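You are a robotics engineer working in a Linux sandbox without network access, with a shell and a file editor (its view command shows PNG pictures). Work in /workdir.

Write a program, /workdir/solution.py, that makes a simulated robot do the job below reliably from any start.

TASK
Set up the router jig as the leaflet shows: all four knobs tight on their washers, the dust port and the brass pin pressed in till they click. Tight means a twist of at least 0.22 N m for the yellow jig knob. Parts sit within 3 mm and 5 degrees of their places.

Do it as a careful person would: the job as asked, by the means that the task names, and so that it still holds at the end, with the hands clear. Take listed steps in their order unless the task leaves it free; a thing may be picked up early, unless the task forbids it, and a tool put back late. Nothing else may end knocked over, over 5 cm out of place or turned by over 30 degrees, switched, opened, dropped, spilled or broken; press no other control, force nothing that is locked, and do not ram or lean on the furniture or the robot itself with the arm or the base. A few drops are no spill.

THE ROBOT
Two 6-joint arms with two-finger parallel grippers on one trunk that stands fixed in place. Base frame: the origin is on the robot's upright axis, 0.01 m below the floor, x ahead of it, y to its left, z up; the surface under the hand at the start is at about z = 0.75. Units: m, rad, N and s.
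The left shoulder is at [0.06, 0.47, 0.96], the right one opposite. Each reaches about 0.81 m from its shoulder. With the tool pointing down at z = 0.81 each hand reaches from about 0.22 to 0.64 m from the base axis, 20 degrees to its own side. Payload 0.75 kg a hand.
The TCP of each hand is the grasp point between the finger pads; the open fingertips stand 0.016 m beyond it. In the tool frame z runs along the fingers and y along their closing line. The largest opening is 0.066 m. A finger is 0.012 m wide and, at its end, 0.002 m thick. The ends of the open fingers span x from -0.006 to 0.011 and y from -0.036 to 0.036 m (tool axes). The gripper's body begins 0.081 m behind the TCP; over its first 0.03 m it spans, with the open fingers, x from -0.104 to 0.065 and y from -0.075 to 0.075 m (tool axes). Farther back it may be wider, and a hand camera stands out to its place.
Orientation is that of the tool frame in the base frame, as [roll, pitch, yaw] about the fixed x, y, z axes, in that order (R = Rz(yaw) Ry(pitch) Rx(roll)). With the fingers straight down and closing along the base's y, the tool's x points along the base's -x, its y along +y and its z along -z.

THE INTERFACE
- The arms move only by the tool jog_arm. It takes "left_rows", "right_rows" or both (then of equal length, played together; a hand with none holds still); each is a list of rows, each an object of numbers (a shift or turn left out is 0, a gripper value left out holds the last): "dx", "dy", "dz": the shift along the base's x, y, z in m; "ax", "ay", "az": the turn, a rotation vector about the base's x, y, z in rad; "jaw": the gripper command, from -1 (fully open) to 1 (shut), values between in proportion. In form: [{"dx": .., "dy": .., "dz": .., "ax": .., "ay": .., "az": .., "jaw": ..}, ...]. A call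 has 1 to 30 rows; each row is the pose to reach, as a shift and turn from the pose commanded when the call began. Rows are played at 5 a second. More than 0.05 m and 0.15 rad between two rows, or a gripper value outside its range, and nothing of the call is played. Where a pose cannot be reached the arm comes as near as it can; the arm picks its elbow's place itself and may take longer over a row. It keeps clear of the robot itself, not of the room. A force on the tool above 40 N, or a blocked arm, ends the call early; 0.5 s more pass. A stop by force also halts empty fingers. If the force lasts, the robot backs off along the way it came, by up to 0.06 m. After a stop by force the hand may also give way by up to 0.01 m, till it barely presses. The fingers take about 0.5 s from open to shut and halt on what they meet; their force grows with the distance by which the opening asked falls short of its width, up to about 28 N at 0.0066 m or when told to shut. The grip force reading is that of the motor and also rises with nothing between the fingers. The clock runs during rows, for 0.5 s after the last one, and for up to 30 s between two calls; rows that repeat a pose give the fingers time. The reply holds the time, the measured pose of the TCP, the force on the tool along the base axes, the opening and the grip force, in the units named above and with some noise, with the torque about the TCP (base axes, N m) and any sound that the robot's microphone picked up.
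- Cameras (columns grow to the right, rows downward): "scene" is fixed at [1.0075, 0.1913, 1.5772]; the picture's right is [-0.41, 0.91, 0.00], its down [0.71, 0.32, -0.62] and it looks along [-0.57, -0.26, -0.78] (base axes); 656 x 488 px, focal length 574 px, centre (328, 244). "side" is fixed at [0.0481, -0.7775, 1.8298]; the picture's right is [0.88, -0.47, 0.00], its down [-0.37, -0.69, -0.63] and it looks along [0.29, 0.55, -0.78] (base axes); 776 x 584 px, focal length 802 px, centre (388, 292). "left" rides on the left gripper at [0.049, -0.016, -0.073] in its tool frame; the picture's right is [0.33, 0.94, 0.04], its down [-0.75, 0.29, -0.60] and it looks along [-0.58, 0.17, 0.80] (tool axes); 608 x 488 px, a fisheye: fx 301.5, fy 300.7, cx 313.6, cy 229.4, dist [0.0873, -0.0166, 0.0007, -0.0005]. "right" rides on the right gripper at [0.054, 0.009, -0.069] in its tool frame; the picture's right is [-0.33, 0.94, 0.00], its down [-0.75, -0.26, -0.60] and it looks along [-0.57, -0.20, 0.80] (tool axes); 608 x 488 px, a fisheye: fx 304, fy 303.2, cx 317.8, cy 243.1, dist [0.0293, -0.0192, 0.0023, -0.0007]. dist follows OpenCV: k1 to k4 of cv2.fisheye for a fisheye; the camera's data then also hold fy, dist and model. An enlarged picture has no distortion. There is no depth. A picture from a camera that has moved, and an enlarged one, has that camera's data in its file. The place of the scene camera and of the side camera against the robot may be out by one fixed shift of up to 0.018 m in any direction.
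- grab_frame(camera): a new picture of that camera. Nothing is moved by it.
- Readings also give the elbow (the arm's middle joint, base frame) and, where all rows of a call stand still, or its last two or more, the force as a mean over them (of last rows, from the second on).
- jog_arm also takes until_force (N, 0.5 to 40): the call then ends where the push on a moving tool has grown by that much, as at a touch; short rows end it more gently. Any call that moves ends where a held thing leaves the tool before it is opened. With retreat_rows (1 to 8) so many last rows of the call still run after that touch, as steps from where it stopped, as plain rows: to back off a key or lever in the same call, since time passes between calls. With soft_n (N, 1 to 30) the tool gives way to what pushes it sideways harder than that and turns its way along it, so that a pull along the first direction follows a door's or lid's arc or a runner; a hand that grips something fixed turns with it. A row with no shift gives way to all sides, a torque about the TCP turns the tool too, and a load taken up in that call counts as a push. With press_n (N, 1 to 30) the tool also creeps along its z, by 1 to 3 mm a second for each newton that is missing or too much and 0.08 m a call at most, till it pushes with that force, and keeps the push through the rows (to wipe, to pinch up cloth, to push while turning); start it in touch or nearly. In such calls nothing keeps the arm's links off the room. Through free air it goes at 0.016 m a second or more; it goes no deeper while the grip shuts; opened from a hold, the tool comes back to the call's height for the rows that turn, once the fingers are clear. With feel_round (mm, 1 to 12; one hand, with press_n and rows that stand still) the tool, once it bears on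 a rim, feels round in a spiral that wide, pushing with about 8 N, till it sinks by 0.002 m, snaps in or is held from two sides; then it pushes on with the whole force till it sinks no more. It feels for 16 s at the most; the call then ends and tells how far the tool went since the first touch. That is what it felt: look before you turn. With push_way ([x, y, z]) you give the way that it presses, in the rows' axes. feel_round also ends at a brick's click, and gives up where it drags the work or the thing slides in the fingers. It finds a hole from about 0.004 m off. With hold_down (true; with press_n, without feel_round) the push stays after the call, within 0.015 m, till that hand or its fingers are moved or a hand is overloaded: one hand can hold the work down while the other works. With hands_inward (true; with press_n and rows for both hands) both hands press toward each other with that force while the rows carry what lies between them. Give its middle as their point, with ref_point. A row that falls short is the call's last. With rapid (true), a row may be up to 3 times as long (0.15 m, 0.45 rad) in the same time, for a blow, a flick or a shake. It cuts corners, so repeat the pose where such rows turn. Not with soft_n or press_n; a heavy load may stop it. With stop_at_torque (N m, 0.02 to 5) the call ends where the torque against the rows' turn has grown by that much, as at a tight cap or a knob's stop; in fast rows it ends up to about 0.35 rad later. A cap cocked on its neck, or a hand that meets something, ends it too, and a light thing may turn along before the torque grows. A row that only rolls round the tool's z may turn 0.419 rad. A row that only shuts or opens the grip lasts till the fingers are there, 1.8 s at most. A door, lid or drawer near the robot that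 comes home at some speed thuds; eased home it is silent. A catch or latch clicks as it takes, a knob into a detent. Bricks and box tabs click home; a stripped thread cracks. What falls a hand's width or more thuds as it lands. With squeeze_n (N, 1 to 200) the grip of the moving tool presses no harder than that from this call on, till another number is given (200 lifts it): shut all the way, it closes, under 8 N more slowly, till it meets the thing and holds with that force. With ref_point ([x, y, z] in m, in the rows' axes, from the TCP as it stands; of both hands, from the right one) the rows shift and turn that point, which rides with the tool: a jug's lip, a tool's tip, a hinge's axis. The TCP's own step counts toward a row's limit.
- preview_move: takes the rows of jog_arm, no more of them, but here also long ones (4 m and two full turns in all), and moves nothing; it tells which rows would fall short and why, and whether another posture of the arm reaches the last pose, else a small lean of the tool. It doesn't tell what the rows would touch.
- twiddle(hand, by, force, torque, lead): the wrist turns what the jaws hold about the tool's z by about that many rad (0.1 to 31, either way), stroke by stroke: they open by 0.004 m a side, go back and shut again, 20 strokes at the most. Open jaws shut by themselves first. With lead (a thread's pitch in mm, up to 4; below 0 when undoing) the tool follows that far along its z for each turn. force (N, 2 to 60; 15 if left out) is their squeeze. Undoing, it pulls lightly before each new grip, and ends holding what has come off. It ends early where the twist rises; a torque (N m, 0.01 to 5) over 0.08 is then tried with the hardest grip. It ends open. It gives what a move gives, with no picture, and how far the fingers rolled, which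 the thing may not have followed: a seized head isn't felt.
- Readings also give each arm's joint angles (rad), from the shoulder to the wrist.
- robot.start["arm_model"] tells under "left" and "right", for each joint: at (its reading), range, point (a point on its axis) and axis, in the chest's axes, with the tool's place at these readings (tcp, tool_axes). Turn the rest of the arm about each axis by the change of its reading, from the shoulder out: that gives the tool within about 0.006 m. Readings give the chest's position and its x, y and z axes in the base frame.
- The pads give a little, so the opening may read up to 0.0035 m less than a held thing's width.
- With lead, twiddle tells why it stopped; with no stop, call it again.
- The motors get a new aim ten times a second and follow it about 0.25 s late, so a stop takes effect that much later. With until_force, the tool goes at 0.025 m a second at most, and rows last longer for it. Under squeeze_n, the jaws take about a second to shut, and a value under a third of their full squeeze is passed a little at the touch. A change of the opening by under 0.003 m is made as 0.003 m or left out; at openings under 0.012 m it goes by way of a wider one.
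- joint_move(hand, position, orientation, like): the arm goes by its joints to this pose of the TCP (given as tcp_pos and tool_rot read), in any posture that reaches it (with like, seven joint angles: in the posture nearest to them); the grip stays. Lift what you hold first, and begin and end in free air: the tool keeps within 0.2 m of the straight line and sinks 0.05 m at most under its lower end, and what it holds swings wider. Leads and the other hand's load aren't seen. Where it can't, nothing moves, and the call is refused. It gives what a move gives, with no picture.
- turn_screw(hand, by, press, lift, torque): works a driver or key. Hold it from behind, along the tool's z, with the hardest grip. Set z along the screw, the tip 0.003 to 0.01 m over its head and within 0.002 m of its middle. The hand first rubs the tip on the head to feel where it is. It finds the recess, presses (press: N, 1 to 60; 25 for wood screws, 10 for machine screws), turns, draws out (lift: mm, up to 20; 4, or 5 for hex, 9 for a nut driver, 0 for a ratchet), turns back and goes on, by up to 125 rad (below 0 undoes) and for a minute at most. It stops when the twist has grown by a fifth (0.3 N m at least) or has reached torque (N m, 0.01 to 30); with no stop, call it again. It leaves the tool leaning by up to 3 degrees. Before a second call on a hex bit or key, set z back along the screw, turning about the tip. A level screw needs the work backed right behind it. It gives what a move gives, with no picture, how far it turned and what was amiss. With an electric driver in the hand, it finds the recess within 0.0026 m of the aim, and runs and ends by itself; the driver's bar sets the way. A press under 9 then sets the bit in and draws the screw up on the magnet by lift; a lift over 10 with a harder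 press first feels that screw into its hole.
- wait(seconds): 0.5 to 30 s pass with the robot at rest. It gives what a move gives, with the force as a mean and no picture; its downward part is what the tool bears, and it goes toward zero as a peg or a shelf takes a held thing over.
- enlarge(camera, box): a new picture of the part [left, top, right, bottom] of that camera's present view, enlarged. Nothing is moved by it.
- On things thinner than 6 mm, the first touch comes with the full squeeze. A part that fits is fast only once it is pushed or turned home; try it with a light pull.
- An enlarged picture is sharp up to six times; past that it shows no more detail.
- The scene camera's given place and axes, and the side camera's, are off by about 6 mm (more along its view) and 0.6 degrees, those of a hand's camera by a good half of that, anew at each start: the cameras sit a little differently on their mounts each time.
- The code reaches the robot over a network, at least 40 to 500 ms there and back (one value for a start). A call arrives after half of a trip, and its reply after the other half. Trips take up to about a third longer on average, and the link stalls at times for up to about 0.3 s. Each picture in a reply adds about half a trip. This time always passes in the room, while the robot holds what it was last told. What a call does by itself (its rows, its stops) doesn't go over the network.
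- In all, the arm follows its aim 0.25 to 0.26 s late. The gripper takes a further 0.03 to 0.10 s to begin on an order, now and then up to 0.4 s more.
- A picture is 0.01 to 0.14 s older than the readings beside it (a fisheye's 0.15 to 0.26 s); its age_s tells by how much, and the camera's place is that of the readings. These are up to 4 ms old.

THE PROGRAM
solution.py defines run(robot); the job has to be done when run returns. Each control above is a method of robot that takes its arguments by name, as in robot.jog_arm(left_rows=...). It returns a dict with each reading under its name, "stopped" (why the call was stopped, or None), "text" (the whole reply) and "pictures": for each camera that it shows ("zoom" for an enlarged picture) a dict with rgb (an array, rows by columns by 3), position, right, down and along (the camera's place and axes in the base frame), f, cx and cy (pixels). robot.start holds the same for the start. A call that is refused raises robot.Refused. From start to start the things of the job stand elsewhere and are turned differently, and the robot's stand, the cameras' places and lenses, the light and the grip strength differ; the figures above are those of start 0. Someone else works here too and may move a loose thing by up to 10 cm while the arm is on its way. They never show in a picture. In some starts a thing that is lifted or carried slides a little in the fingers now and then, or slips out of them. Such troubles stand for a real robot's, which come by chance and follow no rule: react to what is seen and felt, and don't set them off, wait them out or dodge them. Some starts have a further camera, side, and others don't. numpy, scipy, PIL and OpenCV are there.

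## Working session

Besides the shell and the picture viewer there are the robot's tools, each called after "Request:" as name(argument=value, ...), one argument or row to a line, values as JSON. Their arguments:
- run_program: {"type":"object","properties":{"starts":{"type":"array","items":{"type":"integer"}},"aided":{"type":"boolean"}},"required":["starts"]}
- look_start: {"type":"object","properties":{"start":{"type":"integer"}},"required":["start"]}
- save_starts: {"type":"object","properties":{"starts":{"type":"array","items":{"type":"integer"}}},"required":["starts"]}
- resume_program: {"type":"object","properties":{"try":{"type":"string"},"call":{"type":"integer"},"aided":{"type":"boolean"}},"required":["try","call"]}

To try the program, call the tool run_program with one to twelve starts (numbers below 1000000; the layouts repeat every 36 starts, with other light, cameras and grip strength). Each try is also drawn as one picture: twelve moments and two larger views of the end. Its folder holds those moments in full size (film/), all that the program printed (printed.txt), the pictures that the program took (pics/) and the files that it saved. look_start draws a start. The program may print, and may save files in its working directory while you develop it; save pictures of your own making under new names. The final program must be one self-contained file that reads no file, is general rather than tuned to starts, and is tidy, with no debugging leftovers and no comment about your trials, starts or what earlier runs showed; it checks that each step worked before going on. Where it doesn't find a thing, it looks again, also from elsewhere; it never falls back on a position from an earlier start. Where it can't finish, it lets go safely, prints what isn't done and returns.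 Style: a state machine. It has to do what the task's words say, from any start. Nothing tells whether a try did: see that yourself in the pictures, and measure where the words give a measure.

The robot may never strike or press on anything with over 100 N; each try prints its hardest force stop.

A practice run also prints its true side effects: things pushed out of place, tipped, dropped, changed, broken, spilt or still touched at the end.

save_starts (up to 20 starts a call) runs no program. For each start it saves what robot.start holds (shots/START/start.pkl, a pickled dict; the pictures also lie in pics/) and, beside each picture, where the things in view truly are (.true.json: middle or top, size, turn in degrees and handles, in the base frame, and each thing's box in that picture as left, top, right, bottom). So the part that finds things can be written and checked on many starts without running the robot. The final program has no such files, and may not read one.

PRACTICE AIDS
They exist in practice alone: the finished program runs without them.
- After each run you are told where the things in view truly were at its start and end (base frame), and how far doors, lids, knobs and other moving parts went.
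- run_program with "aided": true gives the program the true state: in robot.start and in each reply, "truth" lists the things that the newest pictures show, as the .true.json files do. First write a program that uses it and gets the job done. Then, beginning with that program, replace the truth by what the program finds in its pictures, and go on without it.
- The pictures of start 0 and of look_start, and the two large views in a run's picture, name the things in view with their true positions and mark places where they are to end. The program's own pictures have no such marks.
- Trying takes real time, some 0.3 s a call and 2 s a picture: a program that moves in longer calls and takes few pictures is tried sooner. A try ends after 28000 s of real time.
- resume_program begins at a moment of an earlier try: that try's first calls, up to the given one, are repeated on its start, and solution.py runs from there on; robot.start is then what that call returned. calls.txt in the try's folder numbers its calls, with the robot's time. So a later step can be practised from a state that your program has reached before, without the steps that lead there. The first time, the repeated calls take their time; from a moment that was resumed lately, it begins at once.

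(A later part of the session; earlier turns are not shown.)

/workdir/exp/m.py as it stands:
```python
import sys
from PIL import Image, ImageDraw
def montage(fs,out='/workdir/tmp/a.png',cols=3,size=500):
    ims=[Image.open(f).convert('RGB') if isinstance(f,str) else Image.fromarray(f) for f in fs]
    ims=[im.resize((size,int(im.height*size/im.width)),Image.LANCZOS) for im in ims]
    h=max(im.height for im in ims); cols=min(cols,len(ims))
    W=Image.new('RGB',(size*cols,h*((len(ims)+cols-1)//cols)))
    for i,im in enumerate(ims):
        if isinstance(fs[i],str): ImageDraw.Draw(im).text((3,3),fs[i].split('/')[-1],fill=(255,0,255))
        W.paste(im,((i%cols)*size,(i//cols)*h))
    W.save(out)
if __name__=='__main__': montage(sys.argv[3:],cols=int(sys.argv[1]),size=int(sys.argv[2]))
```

```bash
cd /workdir && ps aux | grep -c mock; cat src/l_hands.py
```

```text
1

# ---------------------------------------------------------------- looking round

SHOWN = CLEAR = 0.55
ON_TABLE = doubt([6 * MM, 6 * MM, 3 * MM], [0.08, 0.08, 0.15])
IN_HAND = doubt([1.0 * MM, 0.4 * MM, 1.0 * MM], [0.03, 0.06, 0.02])
LEVEL = doubt([5 * MM, 5 * MM, 2 * MM], [0.003, 0.003, 0.03])
ON_GUIDE = doubt([0.7 * MM, 0.7 * MM, 3 * MM], [0.04, 0.04, 0.15])
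STEADY = doubt([1.5 * MM, 1.5 * MM, 0.7 * MM], [0.002, 0.002, 0.005])


def park(arm, relief):
    travel(arm, pose(arm.chain.shoulder + [0.27, -0.04 * arm.chain.side, 0.1], DOWN), relief, opening=WIDEST)


def face(arm, targets, distance, relief, variety=0):
    """Takes the hand's camera to where it shows the targets; each variety gives another such place."""
    tools, shown = viewpoints(arm, targets, [distance], relief)
    if not len(tools):
        raise Setback(f"the {arm.name} camera can't get there")
    steepness = unit((tools @ arm.mount)[:, :3, 3] - targets.mean(0))[:, 2]
    costs = 0.15 * np.abs(arm.joints(tools) - arm.reading).max(1) - 6 * shown - 4 * steepness
    costs += np.random.default_rng(variety).random(len(costs)) * min(variety, 2)
    travel(arm, tools[costs.argmin()], relief, opening=WIDEST)


def patch(centre, half):
    return centre + lattice(*[np.linspace(-half, half, 5)] * 2, (0,))


def tour(arm, targets, relief, count):
    """Poses that show the targets from postures as unlike as can be, in a short order."""
    tools, shown = viewpoints(arm, targets, [0.2, 0.27, 0.35], relief)
    tools = tools[shown > 0.75 * shown.max(initial=0)]
    joints, chosen, order = arm.joints(tools) * [3, 3, 3, 1.5, 1.5, 1], [], []
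    for _ in range(min(count, len(tools))):
        chosen.append(np.min([lengths(joints - q) for q in [joints.mean(0), *joints[chosen]]], axis=0).argmax())
    while chosen:
        order.append(min(chosen, key=lambda k: norm(joints[k] - joints[order[-1]]) if order else joints[k, 5]))
        chosen.remove(order[-1])
    return tools[order]


class Eyes:
    """The working arm, what it holds, and what its camera tells of the site."""

    def __init__(self, arms, site):
        self.arms, self.site = arms, site
        self.arm = None
        self.part = self.grasp = self.planned_grasp = None
        self.base = site.base

    def use(self, arm):
        """Makes this the working arm; the other one goes out of its way."""
        if self.arm not in (None, arm):
            park(self.arm, self.site.relief())
        self.arm = arm

    def nearest_arm(self, point):
        return min(self.arms, key=lambda arm: norm(arm.chain.shoulder - point) - 0.04 * (arm is self.arm))

    @property
    def held_pose(self):
        return self.arm.tool @ inv(self.grasp)

    def in_the_way(self, without=()):
        """What may hide something from the working arm's camera."""
        solids = self.site.solids([*without, self.part])
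        if self.part and self.part not in without:
            solids += self.site.shape(self.part.kind).solids.at(self.held_pose, 1.5 * MM)
        return solids

    def turns(self, kind, T, angles):
        return [turned(T, spin(EZ, angle * DEG), self.site.middle(kind, T)) for angle in angles]

    def see(self, part):
        """Where a loose part lies, if it is near its known place; else None."""
        shape, hiding = self.site.shape(part.kind), self.in_the_way([part])
        view = self.arm.look(apply(part.T, shape.points), 0.015)
        fit = match(shape, self.turns(part.kind, part.T, (0, -12, 12, -25, 25)), view, ON_TABLE, 0.012, hiding)
        if part.kind is FENCE:
            fit = best_of([fit, refine(shape, self.turns(FENCE, fit.T, [180])[0], [view], ON_TABLE, 7, hiding)])
        fit = shake(shape, fit, view, hiding)
        return fit.T if fit.support > SHOWN and fit.weakest > 0.2 and fit.points > 25 else None

    def see_held(self, view=None):
        """Measures how the part lies in the fingers, where it can slide and swivel but stays between them."""
        tool, kind = self.arm.tool, self.part.kind
        if self.arm.width < 4 * MM:
            raise Setback(f"the {kind.name} is no longer in the fingers")
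        shape, hiding, pads = self.site.shape(kind), self.in_the_way([self.part]), apply(tool, PAD_CENTRE)
        view = view or self.arm.look(apply(self.held_pose, shape.points), 0.012)
        across = self.planned_grasp[:3, 1]
        grasp = turned(self.grasp, rot_between(self.grasp[:3, 1], across), apply(self.grasp, PAD_CENTRE))
        expected = tool @ inv(shifted(grasp, across * (across @ (self.planned_grasp - grasp)[:3, 3])))
        to_pads = np.kron(np.eye(2), tool[:3, :3].T)
        to_pads[:3, 3:] = tool[:3, :3].T @ np.cross(np.eye(3), pads - expected[:3, 3]).T
        fit = Fit(expected)
        for axes, angles in (([EY], (0, 4, 9)), ([EY, EX, EZ, tool[2, :3]], (7, 15, 24)), ([EY], (36, 50, 70, 90))):
            guesses = [turned(expected, spin(tool[:3, :3] @ axis, side * angle * DEG), pads)
                       for axis in axes for angle in angles for side in (1, -1)]
            other = match(shape, guesses, view, to_pads.T @ IN_HAND @ to_pads, 8 * MM, hiding)
            if other.support < SHOWN + 0.1:
                other = shake(shape, other, view, hiding, gain=0.07)
            if other.points > max(0.5 * fit.points, 25) and other.support > fit.support + 0.05:
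                fit = other
            if fit.support > SHOWN + 0.1:
                break
        unmoved = norm((fit.T - expected)[:3, 3]) < 3 * MM and angle_between(fit.T[:3, 2], expected[:3, 2]) < 8 * DEG
        if fit.support < (0.4 if unmoved else SHOWN):
            raise Setback(f"the {kind.name} doesn't show in the fingers")
        self.grasp = inv(fit.T) @ tool
        if angle_between(self.grasp[:3, 1], across) > 3 * DEG or abs(across @ (self.grasp - grasp)[:3, 3]) > 2 * MM:
            self.planned_grasp = self.grasp

    def on_the_jig(self):
        return self.in_the_way([BASE] + [seat for seat in self.site.seats if seat.kind.sides == 1])

    def see_base(self, radius=0.01):
        """Measures the base anew, as the working arm has it now."""
        site = self.site
        view = self.arm.look(apply(site.base, site.shape(BASE).points), radius)
        guesses = self.turns(BASE, site.base, np.array([0, -1, 1, -2, 2, -3, 3]) * radius * 150)
        fit = match(site.jig(), guesses, view, LEVEL, radius, self.on_the_jig())
        if fit.support < SHOWN or fit.points < 25:
            raise Setback("the base is not where it was")
        self.base = refine(site.jig(), fit.T, [view], LEVEL, 7, self.on_the_jig()).T
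        site.set_base(self.base)

    def find_base_again(self):
        targets = apply(self.site.base, self.site.shape(BASE).inner)
        self.use(self.nearest_arm(targets.mean(0)))
        for variety in range(3):
            face(self.arm, targets[::7], 0.3, self.site.relief(), variety)
            if variety:
                fit = find_base([self.arm.look()], self.site.base[:3, 3] - EZ * BASE_HEIGHT * MM, self.site.scale)
                if fit.support > 0.4:
                    self.site.set_base(fit.T)
            try:
                return self.see_base(0.035)
            except Setback:
                continue
        raise Setback("the base can't be found")

    def gauge(self, seat):
        """Measures the held part and the jig around it in one picture; gives the part's offset from its seat."""
        view = self.arm.look(apply(self.held_pose, self.site.shape(seat.kind).points), 0.03)
        self.see_held(view)
        fit = refine(self.site.jig(), self.base, [view], STEADY, 20, self.on_the_jig())
        if fit.support > SHOWN:
            self.base = fit.T
            self.site.set_base(fit.T)
        return self.offset(seat, self.held_pose)

    def offset(self, seat, T):
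        return apply(inv(self.base), T[:3, 3]) - np.array(seat.spot) * self.site.unit

    def inspect(self, seat):
        """The pose of the part on the seat's stud or in its hole; None if it doesn't show there."""
        site, kind = self.site, seat.kind
        self.see_base()
        shape, hiding = site.shape(kind), site.solids([seat], -0.5 * MM)
        view = self.arm.look(apply(site.goal(seat), shape.points), 0.014)
        turns = {KNOB: (0, 15, 30, 45), COMB: (0, -8, 8, -16, 16, -26, 26)}.get(kind, (0,))
        fit = Fit(self.base)
        for tilt in (0, 0.05) if kind is FENCE else (0, 0.12, 0.22):
            rotations = [spin(level(way * DEG), tilt) for way in range(0, 360, 45 if tilt else 360)]
            guesses = [self.base @ pose(np.add(seat.spot, EZ * height) * site.unit, rotation @ spin(EZ, turn * DEG))
                       for height in np.arange(0, seat.depth, 4) for turn in turns for rotation in rotations]
            starts = sorted((start for T in guesses for start in best_shifts(shape, T, view, MM, hiding, 1)),
                            key=lambda start: -start[0])
            fits = [refine(shape, T, [view], ON_GUIDE, 12, hiding) for _, T in starts[:5]]
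            fit = best_of([fit] + [other for other in fits if norm(self.offset(seat, other.T)[:2]) < 2.5 * MM])
            if fit.support > 0.72:
                break
        return fit.T if fit.support > SHOWN and fit.points > 25 else None

    def identify(self, kind, T):
        """Takes a close look at what may be a part; gives how clearly it is one, and its pose."""
        site, shape = self.site, self.site.shape(kind)
        view, hiding = self.arm.look(apply(T, shape.points), 0.018), self.in_the_way()
        spot = site.foot(kind, T)
        verdicts = [(0, T)]
        for k, lie in enumerate(kind.lies + kind.rare_lies if kind.sides > 1 else kind.lies):
            span = 360 // kind.sides if abs(lie[2, 2]) > 0.99 else 360
            guesses = (self.turns(kind, T, (0, -3, 3, 180, 177, 183)) if kind.sides == 1
                       else lying(shape, spin(EZ, np.arange(0, span, 15) * DEG) @ lie, spot))
            fit = locate(shape, guesses, view, ON_TABLE, 0.014, hiding, tries=5)
            fit = best_of([refine(shape, T, [view], ON_TABLE, 12, hiding) for T in self.turns(kind, fit.T, (0, 180))])
            if fit.support > 0.35 and fit.weakest > 0.05:
                clearness, place = self.judge(kind, shake(shape, fit, view, hiding), view, hiding)
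                verdicts.append((clearness * (1 if k < len(kind.lies) else 0.85), place))
            if verdicts[-1][0] > CLEAR + 0.05:
                break
        return max(verdicts, key=lambda verdict: verdict[0])

    def judge(self, kind, fit, view, hiding):
        """How clearly a fit shows a part that rests on something, and its pose there."""
        shape = self.site.shape(kind)
        inner = apply(fit.T, shape.inner)
        share = np.mean(view.sees(inner) & ~hiding.hide(view.eye, inner))
        T, height = self.site.grounded(kind, fit.T, view.eye)
        fair = fit.support > 0.5 and tint_match(kind, shape, fit.T, view, hiding) > 0.3 and abs(height) < 0.014
        return fit.weakest * min(share / 0.8, 1) * fair, T

    def scan(self, kinds, spot, variety):
        """Looks for missing parts of these kinds around a spot; gives the sightings that are in doubt."""
        site, doubtful = self.site, []
        self.use(self.nearest_arm(spot))
        face(self.arm, patch(spot, 0.13), 0.34, site.relief(), variety)
        view = self.arm.look(patch(spot, 0.2))
        groups = [(kind, kind.lies) for kind in kinds] + [(kind, kind.rare_lies) for kind in kinds if variety]
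        for kind, lies in filter(lambda group: site.missing(group[0]), groups):
            count = site.missing(kind) + (1 + min(variety, 2)) * (lies is kind.lies)
            for score, T in candidates(kind, site.shape(kind), view, spot, 0.19, lies, count, site.odds(variety)):
                if site.missing(kind) and score > (0.06 if variety else 0.12):
                    clearness, T = self.identify(kind, T)
                    if clearness > CLEAR + 0.1 * site.is_beyond_board(T):
                        site.add(kind, T)
                    elif clearness > CLEAR / 2:
                        doubtful.append((clearness, kind, T))
        return doubtful

    def confirm(self, kind, T, variety):
        """Looks at a doubtful sighting from nearer by."""
        site, middle = self.site, self.site.middle(kind, T)
        self.use(self.nearest_arm(middle))
        face(self.arm, apply(T, site.shape(kind).inner[::5]), 0.26, site.relief(), variety)
        clearness, T = self.identify(kind, T)
        if clearness > CLEAR - 0.04 * min(variety + 1, 3) and norm(site.middle(kind, T) - middle) < 0.012:
            site.add(kind, T)


# ---------------------------------------------------------------- handling the parts

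HOVER = 0.03
LEAD = 1.25 * MM
SNUG, TIGHT = 0.2, 0.44
KNOB_OPENING = 0.058
PUSHES = (3, 7, 11, 14, 17, 20, 23, 26, 29, 32, 35)


class Hands(Eyes):
    """What the arms can do on the site."""

    def go(self, goal, opening=None):
        load = apply(inv(self.grasp), self.site.shape(self.part.kind).points) if self.part else None
        travel(self.arm, goal, self.site.relief(without=[self.part]), load, opening)

    def rise(self, height=HOVER):
        self.arm.glide(raised(self.arm, self.arm.tool, height), 7 * MM)

    def lower_to(self, goal):
        arm = self.arm
        arm.glide(shifted(goal, EZ * 12 * MM))
        arm.trim(shifted(goal, EZ * 12 * MM), PAD_CENTRE, 1.0 * MM, 3)
        arm.glide(goal, 4 * MM)
        arm.trim(goal, PAD_CENTRE, 0.8 * MM, 4)

    def approach(self, part, move):
        """Goes over the part and looks at it; gives how it has to be moved from the plan to where it is seen."""
        self.use(move.arm)
        self.go(raised(move.arm, move.T @ move.grasp, HOVER), move.opening)
        T = self.see(part)
        if T is None:
            self.site.lose(part)
            raise Setback(f"the {part.kind.name} is not where it was")
        change, part.T = T @ inv(part.T), self.site.grounded(part.kind, T, T[:3, 3] + EZ, [part])[0]
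        return change

    def take(self, part, move, change):
        arm = self.arm
        self.lower_to(change @ move.T @ move.grasp)
        arm.grip(0)
        if not -5.5 * MM < arm.width - move.width < 7 * MM:
            arm.grip(move.opening)
            raise Setback(f"the fingers missed the {part.kind.name}")
        self.part, self.grasp, self.planned_grasp = part, inv(change @ move.T) @ arm.tool, move.grasp
        self.lift()
        self.see_held()

    def lift(self):
        """Raises the held part clear of all that is around it, and gently off a stud that it is on."""
        points = apply(self.held_pose, self.site.shape(self.part.kind).points)
        height = self.site.relief([self.part]).height(points, 2).max() - points[:, 2].min()
        top = self.arm.tool[2, 3] + max(HOVER, height + 0.012)
        if height > 0 and self.site.is_on_guide(self.part.kind, self.held_pose):
            self.arm.ease(shifted(self.arm.tool, EZ * height))
        self.rise(top - self.arm.tool[2, 3])

    def release(self, opening):
        part, self.part.T = self.part, self.held_pose
        self.arm.grip(opening)
        self.part = None
        return part

    def put(self, T, opening, hover=0.02):
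        """Sets the held part down on the board."""
        self.go(raised(self.arm, T @ self.grasp, hover))
        if self.arm.sink(shifted(T @ self.grasp, -EZ * 2 * MM)) > 0.04:
            raise Setback(f"something is under the {self.part.kind.name}")
        self.arm.relax()
        part = self.release(opening)
        part.T = shifted(T, (part.T - T)[:3, 3] * [1, 1, 0])
        if abs(tilt_of(T) - tilt_of(part.kind.lies[0])) > 8 * DEG:
            self.site.lose(part)
        self.rise()

    def insert(self, seat, goal):
        """Brings the held part onto its guide, and down it as far as it slides."""
        arm, site = self.arm, self.site
        on_base, depth = inv(site.base) @ goal, seat.depth * site.unit
        tip = EZ * site.shape(seat.kind).corners[:, 2].min()

        def over(height, aside=0):
            return shifted(self.base @ on_base @ self.grasp, EZ * height + aside)

        self.go(raised(arm, goal @ self.grasp, depth + 0.018))
        self.see_held()
        self.see_base()
        for attempt in range(8):
            aside = level(2.4 * attempt) * (attempt > 1) * (0.7 + 0.15 * attempt) * MM
            arm.glide(over(depth + (7 if attempt else 11) * MM), 4 * MM)
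            self.gauge(seat)
            arm.trim(over(depth + 3.5 * MM, aside), apply(inv(self.grasp), tip), 0.6 * MM, 8)
            arm.ease(over(depth - 6 * MM, aside))
            offset = self.gauge(seat)
            if offset[2] < depth - 2.8 * MM and norm(offset[:2]) < 3.5 * MM:
                break
        else:
            raise Setback(f"the {seat.kind.name} doesn't go onto its place")
        if seat.kind in (FENCE, COMB, WASHER):
            with contextlib.suppress(Setback):
                self.slide_down(seat, over)

    def slide_down(self, seat, over):
        """Eases the held part down its stud; where it catches, lifts and levels it and goes on."""
        for _ in range(6):
            self.arm.ease(over(-1.5 * MM))
            height = self.gauge(seat)[2]
            if height < (4.5 if seat.kind is WASHER else 1.5) * MM:
                return
            self.arm.glide(over(height + 4 * MM), 2 * MM)
            self.gauge(seat)
            self.arm.trim(over(height + 3 * MM), PAD_CENTRE, 0.7 * MM, 2)

    def press(self, seat):
        """Presses a part that stands in its hole till it clicks: a solid one on its top, a tube in a pinch."""
        height, width = np.array(seat.kind.crown) * self.site.unit
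        opening = max(0.04, width + 0.018)
        spot = apply(self.site.goal(seat), EZ * (height + 6 * MM))
        arm, goal, point = pressing(self.site, self.arms, seat, spot, opening if width else 4 * MM)
        self.use(arm)
        self.go(raised(arm, goal, 0.026 if width else 0.018), opening)
        T = self.standing(seat)
        if width:
            self.lower_to(shifted(goal, apply(T, EZ * height) - apply(goal, point)))
            arm.grip(0)
            if abs(arm.width - width) > 5 * MM:
                raise Setback(f"the fingers missed the {seat.kind.name}")
            for _ in range(3):
                if self.push_home(self.straighten(seat, point), point):
                    break
            arm.grip(opening)
        else:
            line = shifted(goal, apply(self.upright(seat, T), EZ * height) - apply(goal, point))
            arm.glide(shifted(line, EZ * 5 * MM), 3 * MM, 4 * MM)
            arm.trim(shifted(line, EZ * 4 * MM), point, 0.7 * MM, 8)
            arm.glide(line, 2 * MM)
            self.push_home(line, point)
        arm.glide(raised(arm, arm.tool, max(goal[2, 3] + 0.018 - arm.tool[2, 3], 0.02)), 4 * MM)
        arm.grip(opening)

    def standing(self, seat):
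        T = self.inspect(seat)
        if T is None:
            raise Setback(f"the {seat.kind.name} doesn't show on its place")
        return T

    def upright(self, seat, T):
        """The pose at the height of T that is straight over the seat."""
        spot = apply(self.base, np.array(seat.spot) * self.site.unit + self.offset(seat, T) * EZ)
        return pose(spot, rot_between(T[:3, 2], EZ) @ T[:3, :3])

    def straighten(self, seat, point):
        """Sets the pinched part upright in its hole; gives the tool's pose for that."""
        for _ in range(3):
            T = self.standing(seat)
            line = self.upright(seat, T) @ inv(T) @ self.arm.tool
            if tilt_of(T) < 0.035:
                break
            self.arm.trim(line, point, 0.5 * MM, 4)
        return line

    def push_home(self, line, point):
        """Presses harder and harder along the vertical, unless the tips stray from it; tells whether it clicked."""
        arm, spot = self.arm, apply(line, point)
        clicks, since, bias = arm.clicks, 0, np.zeros(3)
        with contextlib.suppress(Setback):
            for force in np.repeat(PUSHES, 2):
                drift = (apply(arm.tool, point) - spot) * [1, 1, 0]
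                if since > 3 or norm(drift) > 6 * MM or norm(bias) > 16 * MM:
                    break
                bias, since = bias - 0.7 * drift, since + (arm.clicks > clicks)
                arm.push(shifted(line, bias - 0.5 * drift), point, force)
        arm.relax()
        return arm.clicks > clicks

    def regrip(self, seat):
        """Takes the knob on its stud with the wrist wound back; gives how far it is from its washer."""
        arm = self.arm
        grasp = pinches(EZ * 11 * self.site.unit, np.eye(3), [0.0], on_axis=True)[0]
        arm.roll(LOWEST[5] + 0.5 - arm.wound, 0.4)
        T = self.standing(seat)
        tools = alike(flat(apply(T, EZ * 0.012) - EZ * 0.012, heading(T[:, 0])), 6) @ grasp
        wound = arm.chain.side * arm.joints(tools)[:, 5]
        goal = tools[np.where(wound > LOWEST[5], wound, np.inf).argmin()]
        arm.glide(goal, 4 * MM)
        arm.anchor()
        arm.trim(goal, PAD_CENTRE * [0, 1, 1], 0.6 * MM, 6)
        arm.grip(0)
        if not -4 * MM < arm.width - KNOB.grips[0].width * self.site.unit < 2 * MM:
            raise Setback("the fingers missed the knob")
        return self.offset(seat, T)[2]

    def stroke(self, gap):
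        """Turns the gripped knob as far as the wrist goes, slowly near the washer; tells whether it got tight."""
        arm = self.arm
        arm.glide(shifted(arm.tool, -EZ * 2 * MM))
        free, running = (gap - 1.3 * MM) / LEAD * 2 * np.pi, True
        while running and arm.wound < HIGHEST[5] - 0.3:
            angle, pace, growth = (free, 0.25, TIGHT) if free > 1 else (2.0, 0.07, SNUG)
            angle = min(angle, HIGHEST[5] - 0.2 - arm.wound)
            running, free = arm.roll(angle, pace, stop_at_torque=growth) and arm.twist < SNUG, free - angle
        return not running and self.tighten()

    def tighten(self):
        """Turns on in small steps till the knob bears the full twist, or the base gives way to nearly that."""
        arm, twists = self.arm, []
        while len(twists) < 24 and arm.wound < HIGHEST[5] + 0.1:
            arm.roll(0.005 + 0.05 * max(TIGHT - arm.twist, 0), 0.01)
            twists.append(arm.twist)
            if sum(twist > TIGHT for twist in twists) > 1 or sum(twist > 0.8 * TIGHT for twist in twists) > 8:
                arm.relax()
                return True
        arm.relax()
        return False

    def pull(self, arm, tools):
        """Draws the base along by a stud."""
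        self.use(arm)
        on_base = inv(self.site.base) @ tools
        self.go(raised(arm, tools[0], 0.045), 0.025)
        self.see_base()
        self.lower_to(self.base @ on_base[0])
        arm.grip(0)
        if not 3 * MM < arm.width < 12 * MM:
            raise Setback("the fingers missed the stud")
        grasp = inv(self.site.base) @ arm.tool
        arm.haul(self.site.base @ on_base[1:] @ inv(on_base[0]) @ grasp)
        self.site.set_base(arm.tool @ inv(grasp))
        arm.grip(0.025)
        self.rise(0.045)
        self.find_base_again()
```

```bash
cd /workdir && cat exp/x.py exp/skip.py exp/sum.py; python3 exp/sum.py 017_start13 | head -80
```

```text
# ---- dev wrapper: logs to log.txt / pickles, overlays to seeNNN.jpg
import pickle, os, time, traceback, builtins
np.set_printoptions(suppress=True,precision=1,linewidth=170)
_LOG=open('log.txt','w',buffering=1); CALLS=[]; VIEWS=[]; CAL={}; NPIC=[0]; NCALL=[0]; _T0=time.time()
def log(*a): builtins.print(*a,file=_LOG)
def print(*a):
    log('>>',*a)
    if 'in its place.' not in str(a[0]) and a not in SAID: builtins.print(*[str(x)[:110].replace('Setback in ','') for x in a]); SAID.add(a)
SAID=set()
def pack(v):
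    a,p,q,w=v.source
    return (a.name,{**p,'rgb':cv2.imencode('.jpg',p['rgb'],[1,95])[1]},q,w)
def overlay(view,shape,T,hiding):
    NPIC[0]+=1; img=view.rgb.copy()
    for u in view.project(apply(T,visible_outline(shape,T,view,8,hiding)[0])): cv2.circle(img,(int(u[0]*16),int(u[1]*16)),16,(255,0,255),-1,cv2.LINE_AA,4)
    cv2.imwrite(f'see{NPIC[0]:03d}.jpg',img[...,::-1],[1,70]); return NPIC[0]
def after(owner,name):
    def deco(fn):
        old=getattr(owner,name) if owner else globals()[name]
        def new(*a,**k):
            r=old(*a,**k); fn(r,*a,**k); return r
        setattr(owner,name,new) if owner else globals().__setitem__(name,new)
    return deco
JOB=[None]
def kname(shape): return next((k.name for k in PARTS if JOB[0].site.shape(k) is shape),'jig')
@after(None,'match')
def _(fit,shape,guesses,view,prior,radius,hiding):
    n=overlay(view,shape,fit.T,hiding); d=step_between(guesses[0],fit.T)*1e3
    log(f'   #{n} {kname(shape)} sup={fit.support:.2f}/{fit.weakest:.2f} n={fit.points} d={d[:3]} {d[3:].round()}')
    if fit.support<.68: VIEWS.append(('match',pack(view),n,kname(shape),guesses,fit.T,hiding.planes))
@after(None,'tint_match')
def _(r,kind,shape,T,view,hiding):
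    n=overlay(view,shape,T,hiding); f=refine(shape,T,[view],ON_TABLE,3,hiding); VIEWS.append(('identify',pack(view),n,kind.name,T,hiding.planes))
    log(f'   #{n} id {kind.name} sup={f.support:.2f} tint={r:.2f} at={T[:3,3]*1e3} tilt={tilt_of(T)/DEG:.0f} h={JOB[0].site.grounded(kind,T,view.eye)[1]*1e3:.1f}')
@after(Eyes,'identify')
def _(r,self,kind,T): log('     ->',round(r[0],2))
@after(None,'candidates')
def _(r,kind,shape,view,centre,*a):
    if not hasattr(view,'logged'): view.logged=1; VIEWS.append(('scan',pack(view),centre))
    if kind is not BASE: log('   cand',len(VIEWS),kind.name,[round(float(s),2) for s,_ in r])
@after(Eyes,'gauge')
def _(r,self,seat): log('    offset',r*1e3,'tilt',round(tilt_of(self.held_pose)*1e3),'F',self.arm.reply[self.arm.name+'_wrist_force'])
LASTFITS=[]
@after(None,'refine')
def _(r,shape,T,views,prior,reach=12,hiding=None,anchor=None):
    if prior is ON_GUIDE: LASTFITS.append((r,shape,views[0],hiding))
@after(Eyes,'inspect')
def _(r,self,seat):
    f,shape,view,hiding=max(LASTFITS,key=lambda x:x[0].support); n=overlay(view,shape,f.T,hiding)
    log(f'   #{n} inspect',r is not None,f'sup={f.support:.2f} n={f.points}',self.offset(seat,f.T)*1e3,'tilt',round(tilt_of(f.T)*1e3))
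    if f.support<.68: VIEWS.append(('inspect',pack(view),n,seat.kind.name,self.base,seat.spot,hiding.planes))
    LASTFITS.clear()
@after(Calibration,'solve')
def _(r,self):
    log('cal',self.scale,r[:3,3]*1e3,heading(r[:,0])/DEG,[len(s) for s in self.sightings.values()],len(self.mounts),*[a.errors*1e3 for a in self.arms])
    CAL.update(scale=self.scale,base=r,errors=[a.errors for a in self.arms],sightings=list(self.sightings.values()),mounts=[self.mounts.get(a) for a in self.arms])
@after(None,'find_board')
def _(r,*a): log('board',round(r.support,2),r.T[:3,3]*1e3,heading(r.T[:,0])/DEG); CAL['board']=r.T
@after(Arm,'trim')
def _(r,self,goal,point,tol=0,tries=0):
    if tries>3: log('    trim',(apply(self.tool,point)-apply(goal,point))*1e3,step_between(goal,self.tool)[3:].round(3)*1e3,'call',NCALL[0])
@after(Arm,'jog')
def _(r,self,steps,opening=None,**o):
    R=self.reply; n=self.name; extra=[l for l in R['text'].split('\n') if not l.startswith(('left_','right_','chest','clock','left joints','right joints','stops so far'))]
    CALLS.append((NCALL[0],n,None if self.aim is None else self.aim.copy(),np.array(steps[-1]),self.reading,R[n+'_wrist_force'],R[n+'_moment'],self.width,o,extra))
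    if o or not r or opening==0 or 'heard' in R['text']: log(f'    jog{NCALL[0]}',o or '',f'q6={self.reading[5]:.2f} w={self.width*1e3:.1f} g={R[n+"_grasp_force"]}','F',R[n+'_wrist_force'],'M',R[n+'_moment'],extra)
SPOT=[0]; _ph=Hands.push_home
def _ph2(self,line,point): SPOT[0]=apply(line,point); return _ph(self,line,point)
Hands.push_home=_ph2
@after(Arm,'push')
def _(r,self,line,point,force): log('    push',force,'F',self.reply[self.name+'_wrist_force'],'bias',(apply(line,point)-SPOT[0])[:2]*1e3,'tip',(apply(self.tool,point)-SPOT[0])*1e3,'lean',round(angle_between(line[:3,2],-EZ)/DEG))
@after(Hands,'pull')
def _(r,self,arm,tools): log('    base now',place_of(self.site.base)*[1e3,1e3,1/DEG])
@after(Mover,'plan')
def _(r,self): log('    mover from',self.start*[1e3,1e3,1/DEG],[(p.seat.spot[:2],(p.places[-1]*[1e3,1e3,1/DEG]).round().tolist()) for p in r[0]],[p.kind.name for p in r[1]])
@after(Job,'plan')
def _(r,self,parts,seat=None,keep_off=()):
    m=self.move; log('    plan',parts[0].kind.name,'seat' if seat else 'park',*([m.arm.name,round(m.cost,1),'at',m.T[:3,3]*1e3,'lean',round(angle_between((m.T@m.grasp)[:3,2],-EZ)/DEG),'open',round(m.opening*1e3)] if r else ['NONE']))
@after(Planner,'destination')
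def _(r,self,arm,grasp,*a,**k): log('    dest',*([r[2],r[0][:3,3]*1e3,'lean',round(angle_between((r[0]@grasp)[:3,2],-EZ)/DEG),'cam',round((r[0]@grasp)[2,0],1)] if r else ['NONE']))
def _state(name):
    old=getattr(Job,name)
    def new(self):
        log(f'{name.upper()} {self.seat.kind.name if self.seat else ""} call={NCALL[0]} real={time.time()-_T0:.0f} cpu={time.process_time():.0f}')
        snapshot(self,name)
        try: r=old(self)
        except (Setback,self.robot.Refused): raise
        except Exception as e:
            log(traceback.format_exc()); raise Setback('CRASH '+repr(e))
        return State.FINISH if STOP(self,name) and r is not State.END else r
    setattr(Job,name,new)
for _s in State:
    if _s is not State.END: _state(_s.name.lower())
class _P(pickle.Pickler):
    def persistent_id(s,o):
        if isinstance(o,Kind): return 'g:'+next(k for k,v in globals().items() if v is o)
        if isinstance(o,type) and globals().get(o.__name__) is o: return 'g:'+o.__name__
        if isinstance(o,_Count): return 'robot'
class _U(pickle.Unpickler):
    def persistent_load(s,p): return s.robot if p=='robot' else globals()[p[2:]]
import gzip
def snapshot(job,name):
    for a in job.arms: a.reply={k:v for k,v in a.reply.items() if k not in('pictures','truth')}; a.lens={**a.lens,'rgb':None}
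    with gzip.open(f'state{NCALL[0]}.pkl','wb',1) as f: _P(f).dump((job,name,CAL,START[0]))
class Timeout(BaseException): pass
LIMIT=3600; START=[None]; RESUME=None
def STOP(job,name): return False
class _Count:
    def __init__(s,r): s.r=r
    def __getattr__(s,n):
        v=getattr(s.r,n)
        if n in('start','Refused'): return v
        if time.time()-_T0>LIMIT: raise Timeout()
        NCALL[0]+=1; return v
def MAIN(job,name): job.run(State[name.upper()])
def run(robot):
    if RESUME:
        u=_U(gzip.open(f'/workdir/runs/{RESUME[0]}/state{RESUME[1]}.pkl')); u.robot=_Count(robot); JOB[0],name,cal,START[0]=u.load(); CAL.update(cal); NCALL[0]=RESUME[1]
    else:
        st=START[0]={k:v for k,v in robot.start.items() if k!='truth'}; st['pictures']={k:{**p,'rgb':None} for k,p in st['pictures'].items()}
        JOB[0],name=Job(_Count(robot)),'calibrate'
    try: MAIN(JOB[0],name)
    except Timeout: print('TIMEOUT')
    finally:
        pickle.dump(dict(calls=CALLS,views=VIEWS,start=START[0],**CAL),open('log.pkl','wb'))
        builtins.print(f'real {time.time()-_T0:.0f} cpu {time.process_time():.0f}')

# dev: skip seats
S_=int(os.getcwd().split('start')[-1])
ONLY={}
@after(Job,'calibrate')
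def _(r,self):
    if S_ in ONLY:
        for k,s in enumerate(self.site.seats): s.done=k not in ONLY[S_]
@after(Job,'recover')
def _(r,self):
    if self.seat and self.seat.setbacks>5 and not self.hands.part:
        print('SKIP',self.seat.kind.name); gone=[self.seat]
        for s in self.site.seats:
            if s is self.seat or s.under in gone: s.done=True; gone.append(s)
"python3 exp/sum.py RUN [from to] : one line per state"
import sys,re
L=open(f'/workdir/runs/{sys.argv[1]}/log.txt').read().split('\n')
if len(sys.argv)>2:
    a,b=int(sys.argv[2]),int(sys.argv[3]); on=False
    for l in L:
        m=re.match(r'[A-Z]+ .*call=(\d+)',l)
        if m: on=a<=int(m[1])<b
        if on and (len(sys.argv)<5 or re.search(sys.argv[4],l) or m or l.startswith('>>')): print(re.sub(r'\[ ','[',re.sub(r' +',' ',l)).replace(' ]',']').replace(',','')[:170])
else:
    out=[];last=None
    for l in L:
        m=re.match(r'([A-Z]+) (.*) call=(\d+) real=(\d+)',l)
        if m and m[1]!='CHOOSE':
            if m[2]!=last: out.append(f'\n[{m[2][-5:]} t={m[4]}]'); last=m[2]
            out.append(m[1][:3].lower()+m[3])
        elif l.startswith('>> The'): out.append('OK')
        elif l.startswith('>>'): out.append('!')
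    print(' '.join(out))

[ t=0] cal0 sea106 
[s pin t=590] tak217 car228 tak236 car249 tak258 car273 tak282 car296 tak305 car315 che328 pre330 che356 OK 
[fence t=756] tak358 car367 che385 ! rec386 ! rec400 che413 ! rec418 che431 ! rec436 che449 ! rec456 che461 ! rec467 ! 
[comb t=918] tak472 car489 pul499 pul528 tak553 car564 che581 OK tak583 car599 che659 OK 
[asher t=1270] tak661 car675 che697 OK tak699 car708 che722 OK 
[knob t=1394] tak724 car736 che748 tig750 che875 OK tak877 ! rec883 sea889 tak893 car903 che916 tig918 che1032 OK fin1034 OK
```

```bash
cd /workdir && python3 exp/sum.py 017_start13 356 436; grep -n "id fence" -A1 runs/017_start13/log.txt | head -20; grep -n '^cal\|^board' runs/017_start13/log.txt; ls runs/017_start13 | grep -v "^see\|^state"; ls runs/017_start13/film
```

```text
CHECK brass pin call=356 real=754 cpu=85
 #36 jig sup=0.89/0.77 n=276 d=[-0.7 0.4 -0.6] [-1. -1. 0.]
 #37 inspect True sup=0.78 n=92 [-0.4 0.3 -0.] tilt 5
>> The brass pin is in its place.
CHOOSE brass pin call=358 real=756 cpu=85
 plan fence seat right 0.3 at [339.5 -45.6 761.] lean 10 open 43
TAKE fence call=358 real=756 cpu=85
 #38 fence sup=0.98/0.97 n=375 d=[-1. 0.5 -3.2] [-4. -6. -4.]
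 trim [-0.7 0.3 -0.7] [-1. -2. -1.] call 364
 jog365 q6=-0.58 w=32.2 g=26.1 F [-2.3 -2.8 3.4] M [0.0 0.0 0.03] []
 #39 fence sup=0.97/0.97 n=375 d=[0. 0.4 0.2] [1. -7. 0.]
CARRY fence call=367 real=765 cpu=86
 dest True [444.8 -2.6 783.7] lean 10 cam -0.2
 #40 fence sup=0.92/0.82 n=373 d=[-0.1 0.1 -0.1] [0. -3. 0.]
 #41 jig sup=0.87/0.65 n=106 d=[-0.3 0.3 0.3] [-1. -1. 4.]
 #42 fence sup=0.93/0.87 n=319 d=[-0.1 0. -0.1] [-2. -5. 0.]
 offset [-2.4 -0.8 64.2] tilt 13 F [13.3 15.7 -1.4]
 trim [0.2 0.3 0.6] [1. 3. -3.] call 374
 #43 fence sup=0.91/0.87 n=324 d=[-0.1 0.6 0.3] [25. -9. -5.]
 offset [0.8 0.1 50.2] tilt 22 F [0.6 2.2 0.0]
 #44 fence sup=0.92/0.88 n=340 d=[0.1 1.1 0.1] [40. -11. -12.]
 offset [0.9 0.7 38.3] tilt 44 F [2.4 1.3 16.1]
 #45 fence sup=0.90/0.86 n=360 d=[-0.1 1.4 0.3] [50. -8. -15.]
 offset [0.6 0.9 38.7] tilt 42 F [-10.8 -11.9 -1.1]
CHECK fence call=385 real=797 cpu=86
 #46 jig sup=0.49/0.32 n=438 d=[0.2 -0.4 0.1] [-2. -0. -3.]
>> Setback in CHECK: the base is not where it was
RECOVER fence call=386 real=799 cpu=87
 #47 jig sup=0.53/0.20 n=371 d=[0.9 0.3 1.1] [-1. -0. -2.]
 #48 jig sup=0.35/0.17 n=375 d=[-2.2 -4.2 1.2] [0. 0. -17.]
 #49 jig sup=0.34/0.20 n=470 d=[9.6 -0.3 0.7] [0. -1. -7.]
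>> Setback in RECOVER: the base can't be found
RECOVER fence call=400 real=818 cpu=90
 #50 jig sup=0.42/0.17 n=337 d=[-2.8 1.4 0.1] [0. -0. 4.]
 #51 jig sup=0.40/0.19 n=328 d=[-0.9 10.9 2.7] [1. -0. 2.]
 #52 jig sup=0.61/0.38 n=379 d=[-0.1 -0.4 0.8] [-1. -1. 1.]
CHOOSE fence call=413 real=836 cpu=93
CHECK fence call=413 real=836 cpu=93
 #53 jig sup=0.59/0.36 n=508 d=[0.1 0.1 0.7] [-2. -1. 0.]
 #54 inspect True sup=0.77 n=408 [0.5 0.9 38.1] tilt 40
 #55 jig sup=0.53/0.38 n=476 d=[-0.1 -1.1 -1.] [-0. -0. -3.]
>> Setback in CHECK: the base is not where it was
RECOVER fence call=418 real=844 cpu=95
 #56 jig sup=0.53/0.18 n=377 d=[1.5 -0.7 0.8] [-1. -0. -2.]
 #57 jig sup=0.35/0.18 n=370 d=[-1.8 -4.3 0.8] [-0. 0. -17.]
 #58 jig sup=0.57/0.22 n=422 d=[-0.2 0. 0.2] [-2. -0. 1.]
CHOOSE fence call=431 real=861 cpu=98
CHECK fence call=431 real=861 cpu=98
 #59 jig sup=0.58/0.27 n=492 d=[0.1 -0. 0.1] [-2. 0. 0.]
 #60 inspect True sup=0.89 n=373 [0.7 0.8 37.9] tilt 33
 #61 jig sup=0.54/0.34 n=431 d=[0.3 -0.1 0.1] [-1. -0. -2.]
>> Setback in CHECK: the base is not where it was
35:   #9 id fence sup=0.94 tint=0.84 at=[338.8 -44.5 759.6] tilt=0 h=-1.5
36-     -> 0.85
2:cal 0.9533550220724468 [496.4  -9.8 783.7] 81.7516423894798 [10, 10] 2 [ 33.1  -5.3   1.8 -50.5 -47.4  33.4  -4.7   1.1  -0.4  -9.8   0.7  -1.9] [-33.7  -8.7  -2.2  67.9  33.5  24.2  -0.4  -0.1  -4.    1.8  -3.4  -0.8]
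3:board 0.82 [440.1 -40.4 760.7] -95.59687103221201
calls.txt
film
film.png
log.pkl
log.txt
pics
printed.txt
solution.py
00_0s.png
01_54s.png
02_91s.png
03_164s.png
04_241s.png
05_383s.png
06_535s.png
07_777s.png
08_909s.png
09_1118s.png
10_1310s.png
11_1591s.png
```

```bash
cd /workdir && R=runs/017_start13; python3 exp/m.py 3 560 $R/see038.jpg $R/see042.jpg $R/see044.jpg $R/see046.jpg $R/see052.jpg $R/see060.jpg
```

```text
(no output)
```

View /workdir/tmp/a.png

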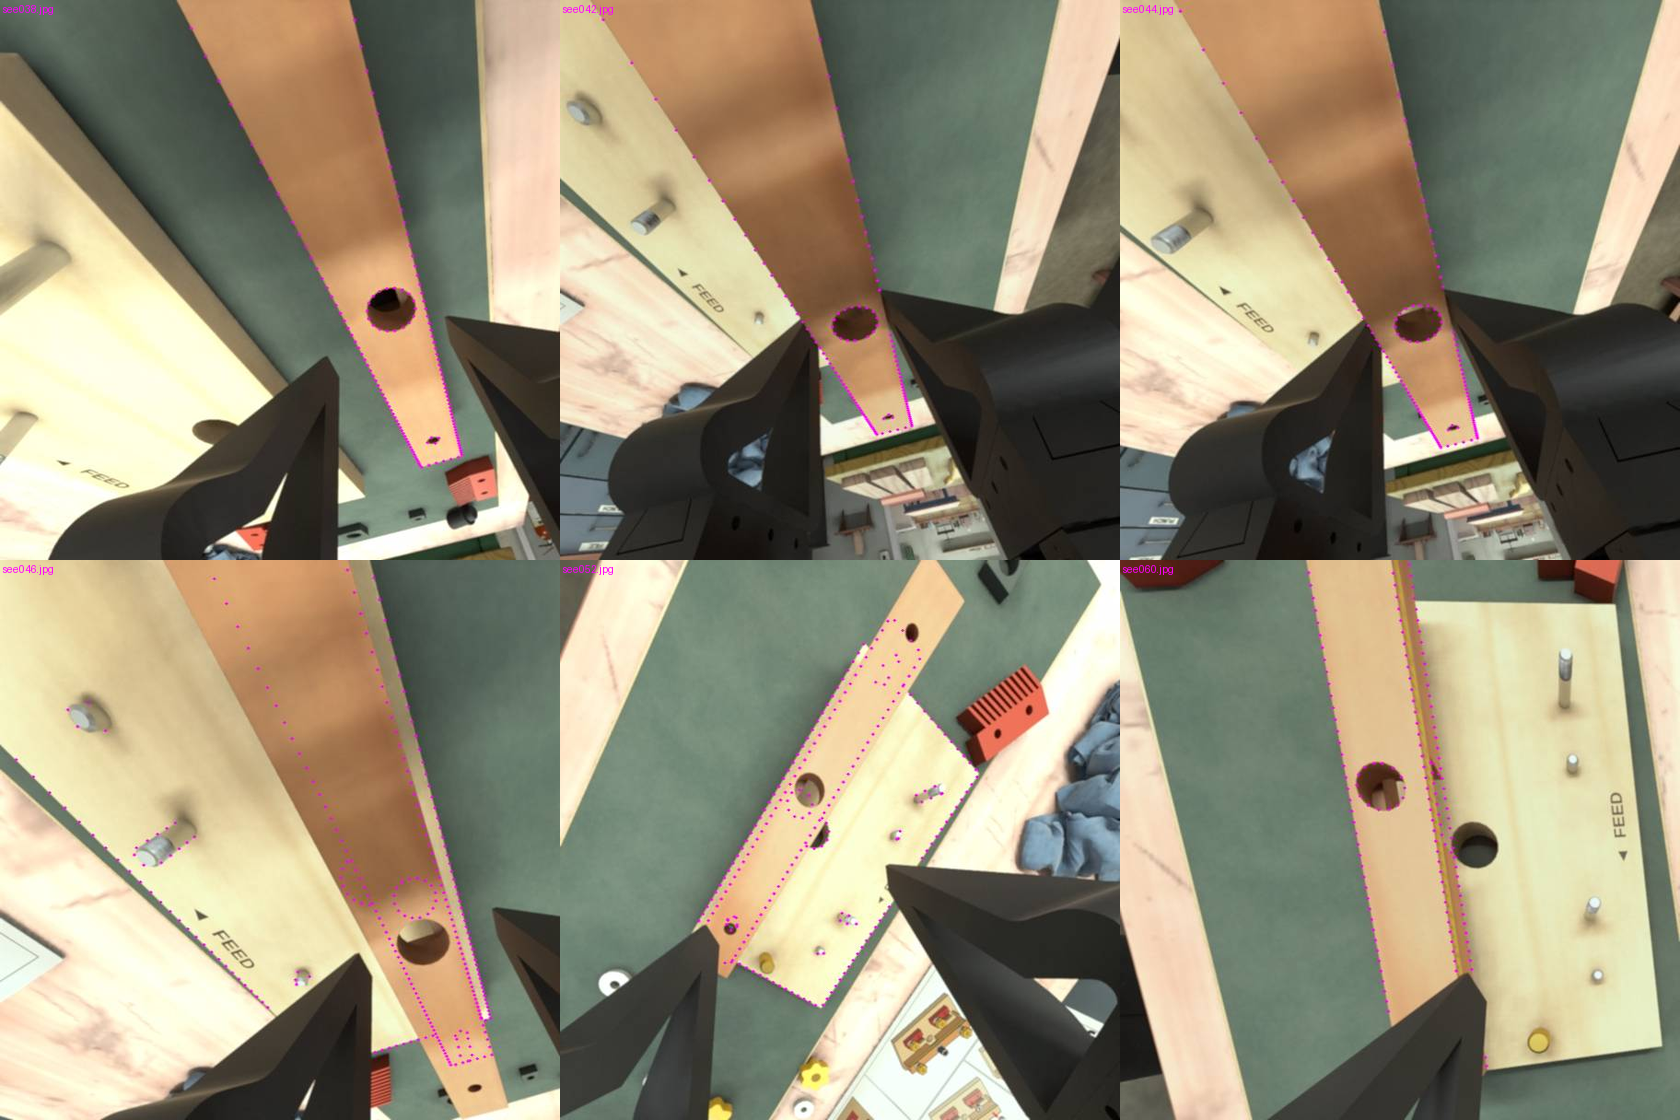

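```bash
cd /workdir && sed -n 1,215p src/f_arm.py
```

```text
# ---------------------------------------------------------------- one arm

class Setback(Exception):
    """A step that did not come out as planned."""


def camera_pose(picture):
    u, _, vt = np.linalg.svd(np.c_[picture["right"], picture["down"], picture["along"]])
    return pose(picture["position"], u @ vt)


class Arm:
    """Moves an arm to true poses, allowing for its joints' offsets and friction."""

    def __init__(self, robot, name):
        self.robot, self.name = robot, name
        start = robot.start
        self.chain = Chain(np.add(start["chest position"], start["arm_model"][name]["point"][1]))
        self.lens = start["pictures"][name]
        self.clicks = 0
        self.note(start)
        self.rated_mount = inv(self.chain.tool(self.reading)) @ camera_pose(self.lens)
        self.errors = np.zeros(12)
        self.aim, self.ways = None, np.zeros(6)
        self.opening = WIDEST

    def note(self, reply):
        self.reply = reply
        self.reading = np.delete(reply[self.name + "_joint angles"], 2)
        self.width = reply[self.name + "_grip_width"]
        self.twist = -self.chain.tool(self.reading)[:3, 2] @ reply[self.name + "_moment"]
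        self.clicks += bool(re.search("heard:.*(snap|click)", reply["text"]))

    @property
    def offsets(self):
        return self.errors[:6]

    @property
    def mount(self):
        return moved(self.rated_mount, self.errors[6:])

    @property
    def tool(self):
        return self.chain.tool(self.reading + self.offsets)

    @property
    def wound(self):
        """How far the last joint is turned clockwise, as seen along the tool."""
        return self.chain.side * self.reading[5]

    def joints(self, T):
        """The joint readings at which the tool truly is at T."""
        return self.chain.joints(T) - self.offsets

    def reaches(self, T, margin=0.0):
        q = self.joints(T)
        return ((q > LOWEST + margin) & (q < HIGHEST - margin)).all(-1)

    # ------------------------------------------------------------ moving

    def lag(self, q, ways):
        """How far the aim has to lead each joint when it turns these ways."""
        lever = norm((self.chain.tool(q)[:3, 3] - self.chain.shoulder)[:2])
        rising = np.array([2.5, 1 - 15 * lever, 2, 2.5, 3, 4]) * MM
        falling = np.array([-2.5, -10 - 65 * lever, -11.5, -2.5, -5.5, -2]) * MM
        return (rising + falling) / 2 + ways * (rising - falling) / 2

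    def resume(self):
        """Gives the arm a known aim again, where it stands."""
        self.aim, self.ways = self.reading + self.lag(self.reading, 0), np.zeros(6)
        self.anchor()

    def anchor(self):
        """Gives the aim as a whole, since the robot's sum of many steps strays from it."""
        T = self.chain.tool(self.aim)
        angles = Rotation.from_matrix(T[:3, :3]).as_euler("xyz")
        with contextlib.suppress(self.robot.Refused):
            self.note(self.robot.joint_move(hand=self.name, position=T[:3, 3].tolist(), orientation=angles.tolist(),
                                            like=np.insert(self.aim, 2, 0).tolist()))

    def jog(self, steps, opening=None, **options):
        """Plays steps from the present aim; tells whether all of them were played."""
        rows = [dict(zip(("dx", "dy", "dz", "ax", "ay", "az"), map(float, step))) for step in steps]
        if opening is not None:
            self.opening = float(np.clip(opening, 0, WIDEST))
            rows[0]["jaw"] = 1 - 2 * self.opening / WIDEST
        self.note(self.robot.jog_arm(**{self.name + "_rows": rows}, **options))
        whole = not self.reply["stopped"] and "out of reach" not in self.reply["text"]
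        if "press_n" in options or not whole:
            self.aim = None
        return whole

    def play(self, aims, opening=None):
        rows, before = [], self.aim
        for aim in aims:
            step = step_between(self.chain.tool(before), self.chain.tool(aim))
            count = int(max(norm(step[:3]) / 0.044, norm(step[3:]) / 0.135)) + 1
            rows += list(np.linspace(before, aim, count + 1)[1:])
            before = aim
        for batch in np.array_split(np.array(rows), (len(rows) + 21) // 22):
            origin = self.chain.tool(self.aim)
            if not self.jog([step_between(origin, T) for T in self.chain.tool(batch)], opening):
                raise Setback(f"the {self.name} arm's move ended early: {self.reply['stopped'] or 'out of reach'}")
            self.aim, opening = batch[-1], None

    def follow(self, path, opening=None):
        """Takes the joints through these readings."""
        if self.aim is None:
            self.resume()
        aims, before, ways = [], self.reading, self.ways
        idle = np.abs(np.array(path) - before).max(0) < 0.6 * ENCODER
        surplus = np.clip(self.aim - before - self.lag(before, ways), -0.008, 0.008)
        for q in path:
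            now = np.where(idle | (q == before), ways, np.sign(q - before))
            surplus = np.where(now == ways, surplus * np.exp(-np.abs(q - before) / 0.3), 0)
            aims.append(np.where(idle, self.aim, q + self.lag(q, now) + surplus))
            before, ways = q, now
        self.play(aims + aims[-1:], opening)
        self.ways = ways

    def line_to(self, goal, stride, least=0):
        """The joint readings along a straight line from here."""
        step = step_between(self.tool, goal)
        count = int(max(norm(step[:3]) / stride, norm(step[3:]) / 0.1, least)) + 1
        path = self.joints(np.array([moved(self.tool, step * k / count) for k in range(1, count + 1)]))
        if not ((path > LOWEST - 0.1) & (path < HIGHEST + 0.09)).all():
            raise Setback(f"the {self.name} arm can't follow a straight line there")
        return path

    def glide(self, goal, stride=0.012, opening=None):
        self.follow(self.line_to(goal, stride), opening)

    def wiggle(self, goal, radius):
        """Moves along a straight line while the wrist swings the tips in small circles."""
        path = self.line_to(goal, 1.1 * MM, 7)
        angles = np.arange(len(path) - 1) * np.pi / 2.5
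        levers = WRIST * np.array([max(np.sin(self.reading[4]), 0.5), 1])
        path[:-1, 3:5] += np.c_[np.cos(angles), np.sin(angles)] * radius / levers
        self.follow(path)

    def ease(self, goal):
        """Wiggles up or down to the goal in short stages, never forcing; tells whether it got there."""
        start = self.tool
        stages = int(abs((goal - start)[2, 3]) / 0.011) + 1
        for height in np.linspace((start - goal)[2, 3], 0, stages + 1)[1:]:
            for radius in (1.0 * MM, 2.2 * MM):
                self.wiggle(shifted(goal, EZ * height), radius)
                behind = ((self.tool - goal)[2, 3] - height) * np.sign((start - goal)[2, 3])
                if behind < 2.5 * MM:
                    break
            else:
                return False
        return True

    def trim(self, goal, point, tolerance=0.5 * MM, tries=3):
        """Brings a point of the tool to its goal, across the vertical by the wrist, which is finest."""
        for _ in range(tries):
            here = apply(self.tool, point)
            miss = np.r_[apply(goal, point) - here, step_between(self.tool, goal)[3:]]
            if norm(miss[:2]) < tolerance and abs(miss[2]) < 2 * tolerance and norm(miss[3:]) < 25 * tolerance:
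                return
            J = self.chain.jacobian(self.reading + self.offsets, here)
            change = self.joints(goal) - self.reading
            if np.isnan(change).any():
                return
            change[:3] *= np.abs(change[:3]) > 1.6 * ENCODER
            weights = np.array([1, 1, 0.3, 0.03, 0.03, 0.1])
            change[3:] += np.linalg.lstsq(J[:, 3:] * weights[:, None], (miss - J @ change) * weights, rcond=None)[0]
            self.follow([self.reading + change])

    def haul(self, tools):
        """Drags a load through these poses, leading it by as much as the joints give."""
        path = self.joints(tools)
        ways, strain = np.sign(path[-1] - self.reading), np.zeros(6)
        for k in range(len(path) + 4):
            q = path[min(k, len(path) - 1)]
            self.play([q + self.lag(q, ways) + strain] * 2)
            strain = np.clip(strain + 0.5 * (q - self.reading), -0.12, 0.12)
            if k >= len(path) - 1 and norm((self.tool - tools[-1])[:3, 3]) < 4 * MM:
                break
        self.relax()

    def sink(self, goal):
        """Lowers the tool toward the goal till something bears it; gives the height that is left."""
        for height in np.arange((self.tool - goal)[2, 3], 0, -7 * MM)[1:].tolist() + [0]:
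            self.glide(shifted(goal, EZ * height), 3 * MM)
            if (self.tool - goal)[2, 3] > height + 5 * MM:
                break
        return (self.tool - goal)[2, 3]

    def push(self, line, point, force):
        """Presses straight down with a point of the tool, on the vertical through its place at the pose line."""
        T = shifted(line, EZ * (apply(self.tool, point) - apply(line, point))[2])
        q = self.joints(T)
        torques = -force * self.chain.jacobian(q + self.offsets, apply(T, point))[2]
        self.play([q + self.lag(q, self.ways) + torques / STIFFNESS] * 2)

    def relax(self):
        """Stops pushing on whatever the tool touches."""
        if self.aim is None:
            self.resume()
        self.play([self.reading + self.lag(self.reading, 0)])
        self.ways = np.zeros(6)

    def roll(self, angle, pace, **options):
        """Turns the last joint alone, clockwise as seen along the tool; tells whether it went all the way."""
        if self.aim is None:
            self.resume()
        angles = np.linspace(0, angle, int(abs(angle) / pace) + 2)[1:]
        if not self.jog(np.outer(angles, np.r_[0, 0, 0, self.chain.tool(self.aim)[:3, 2]]), **options):
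            return False
        self.aim[5] += self.chain.side * angle
        return True
```

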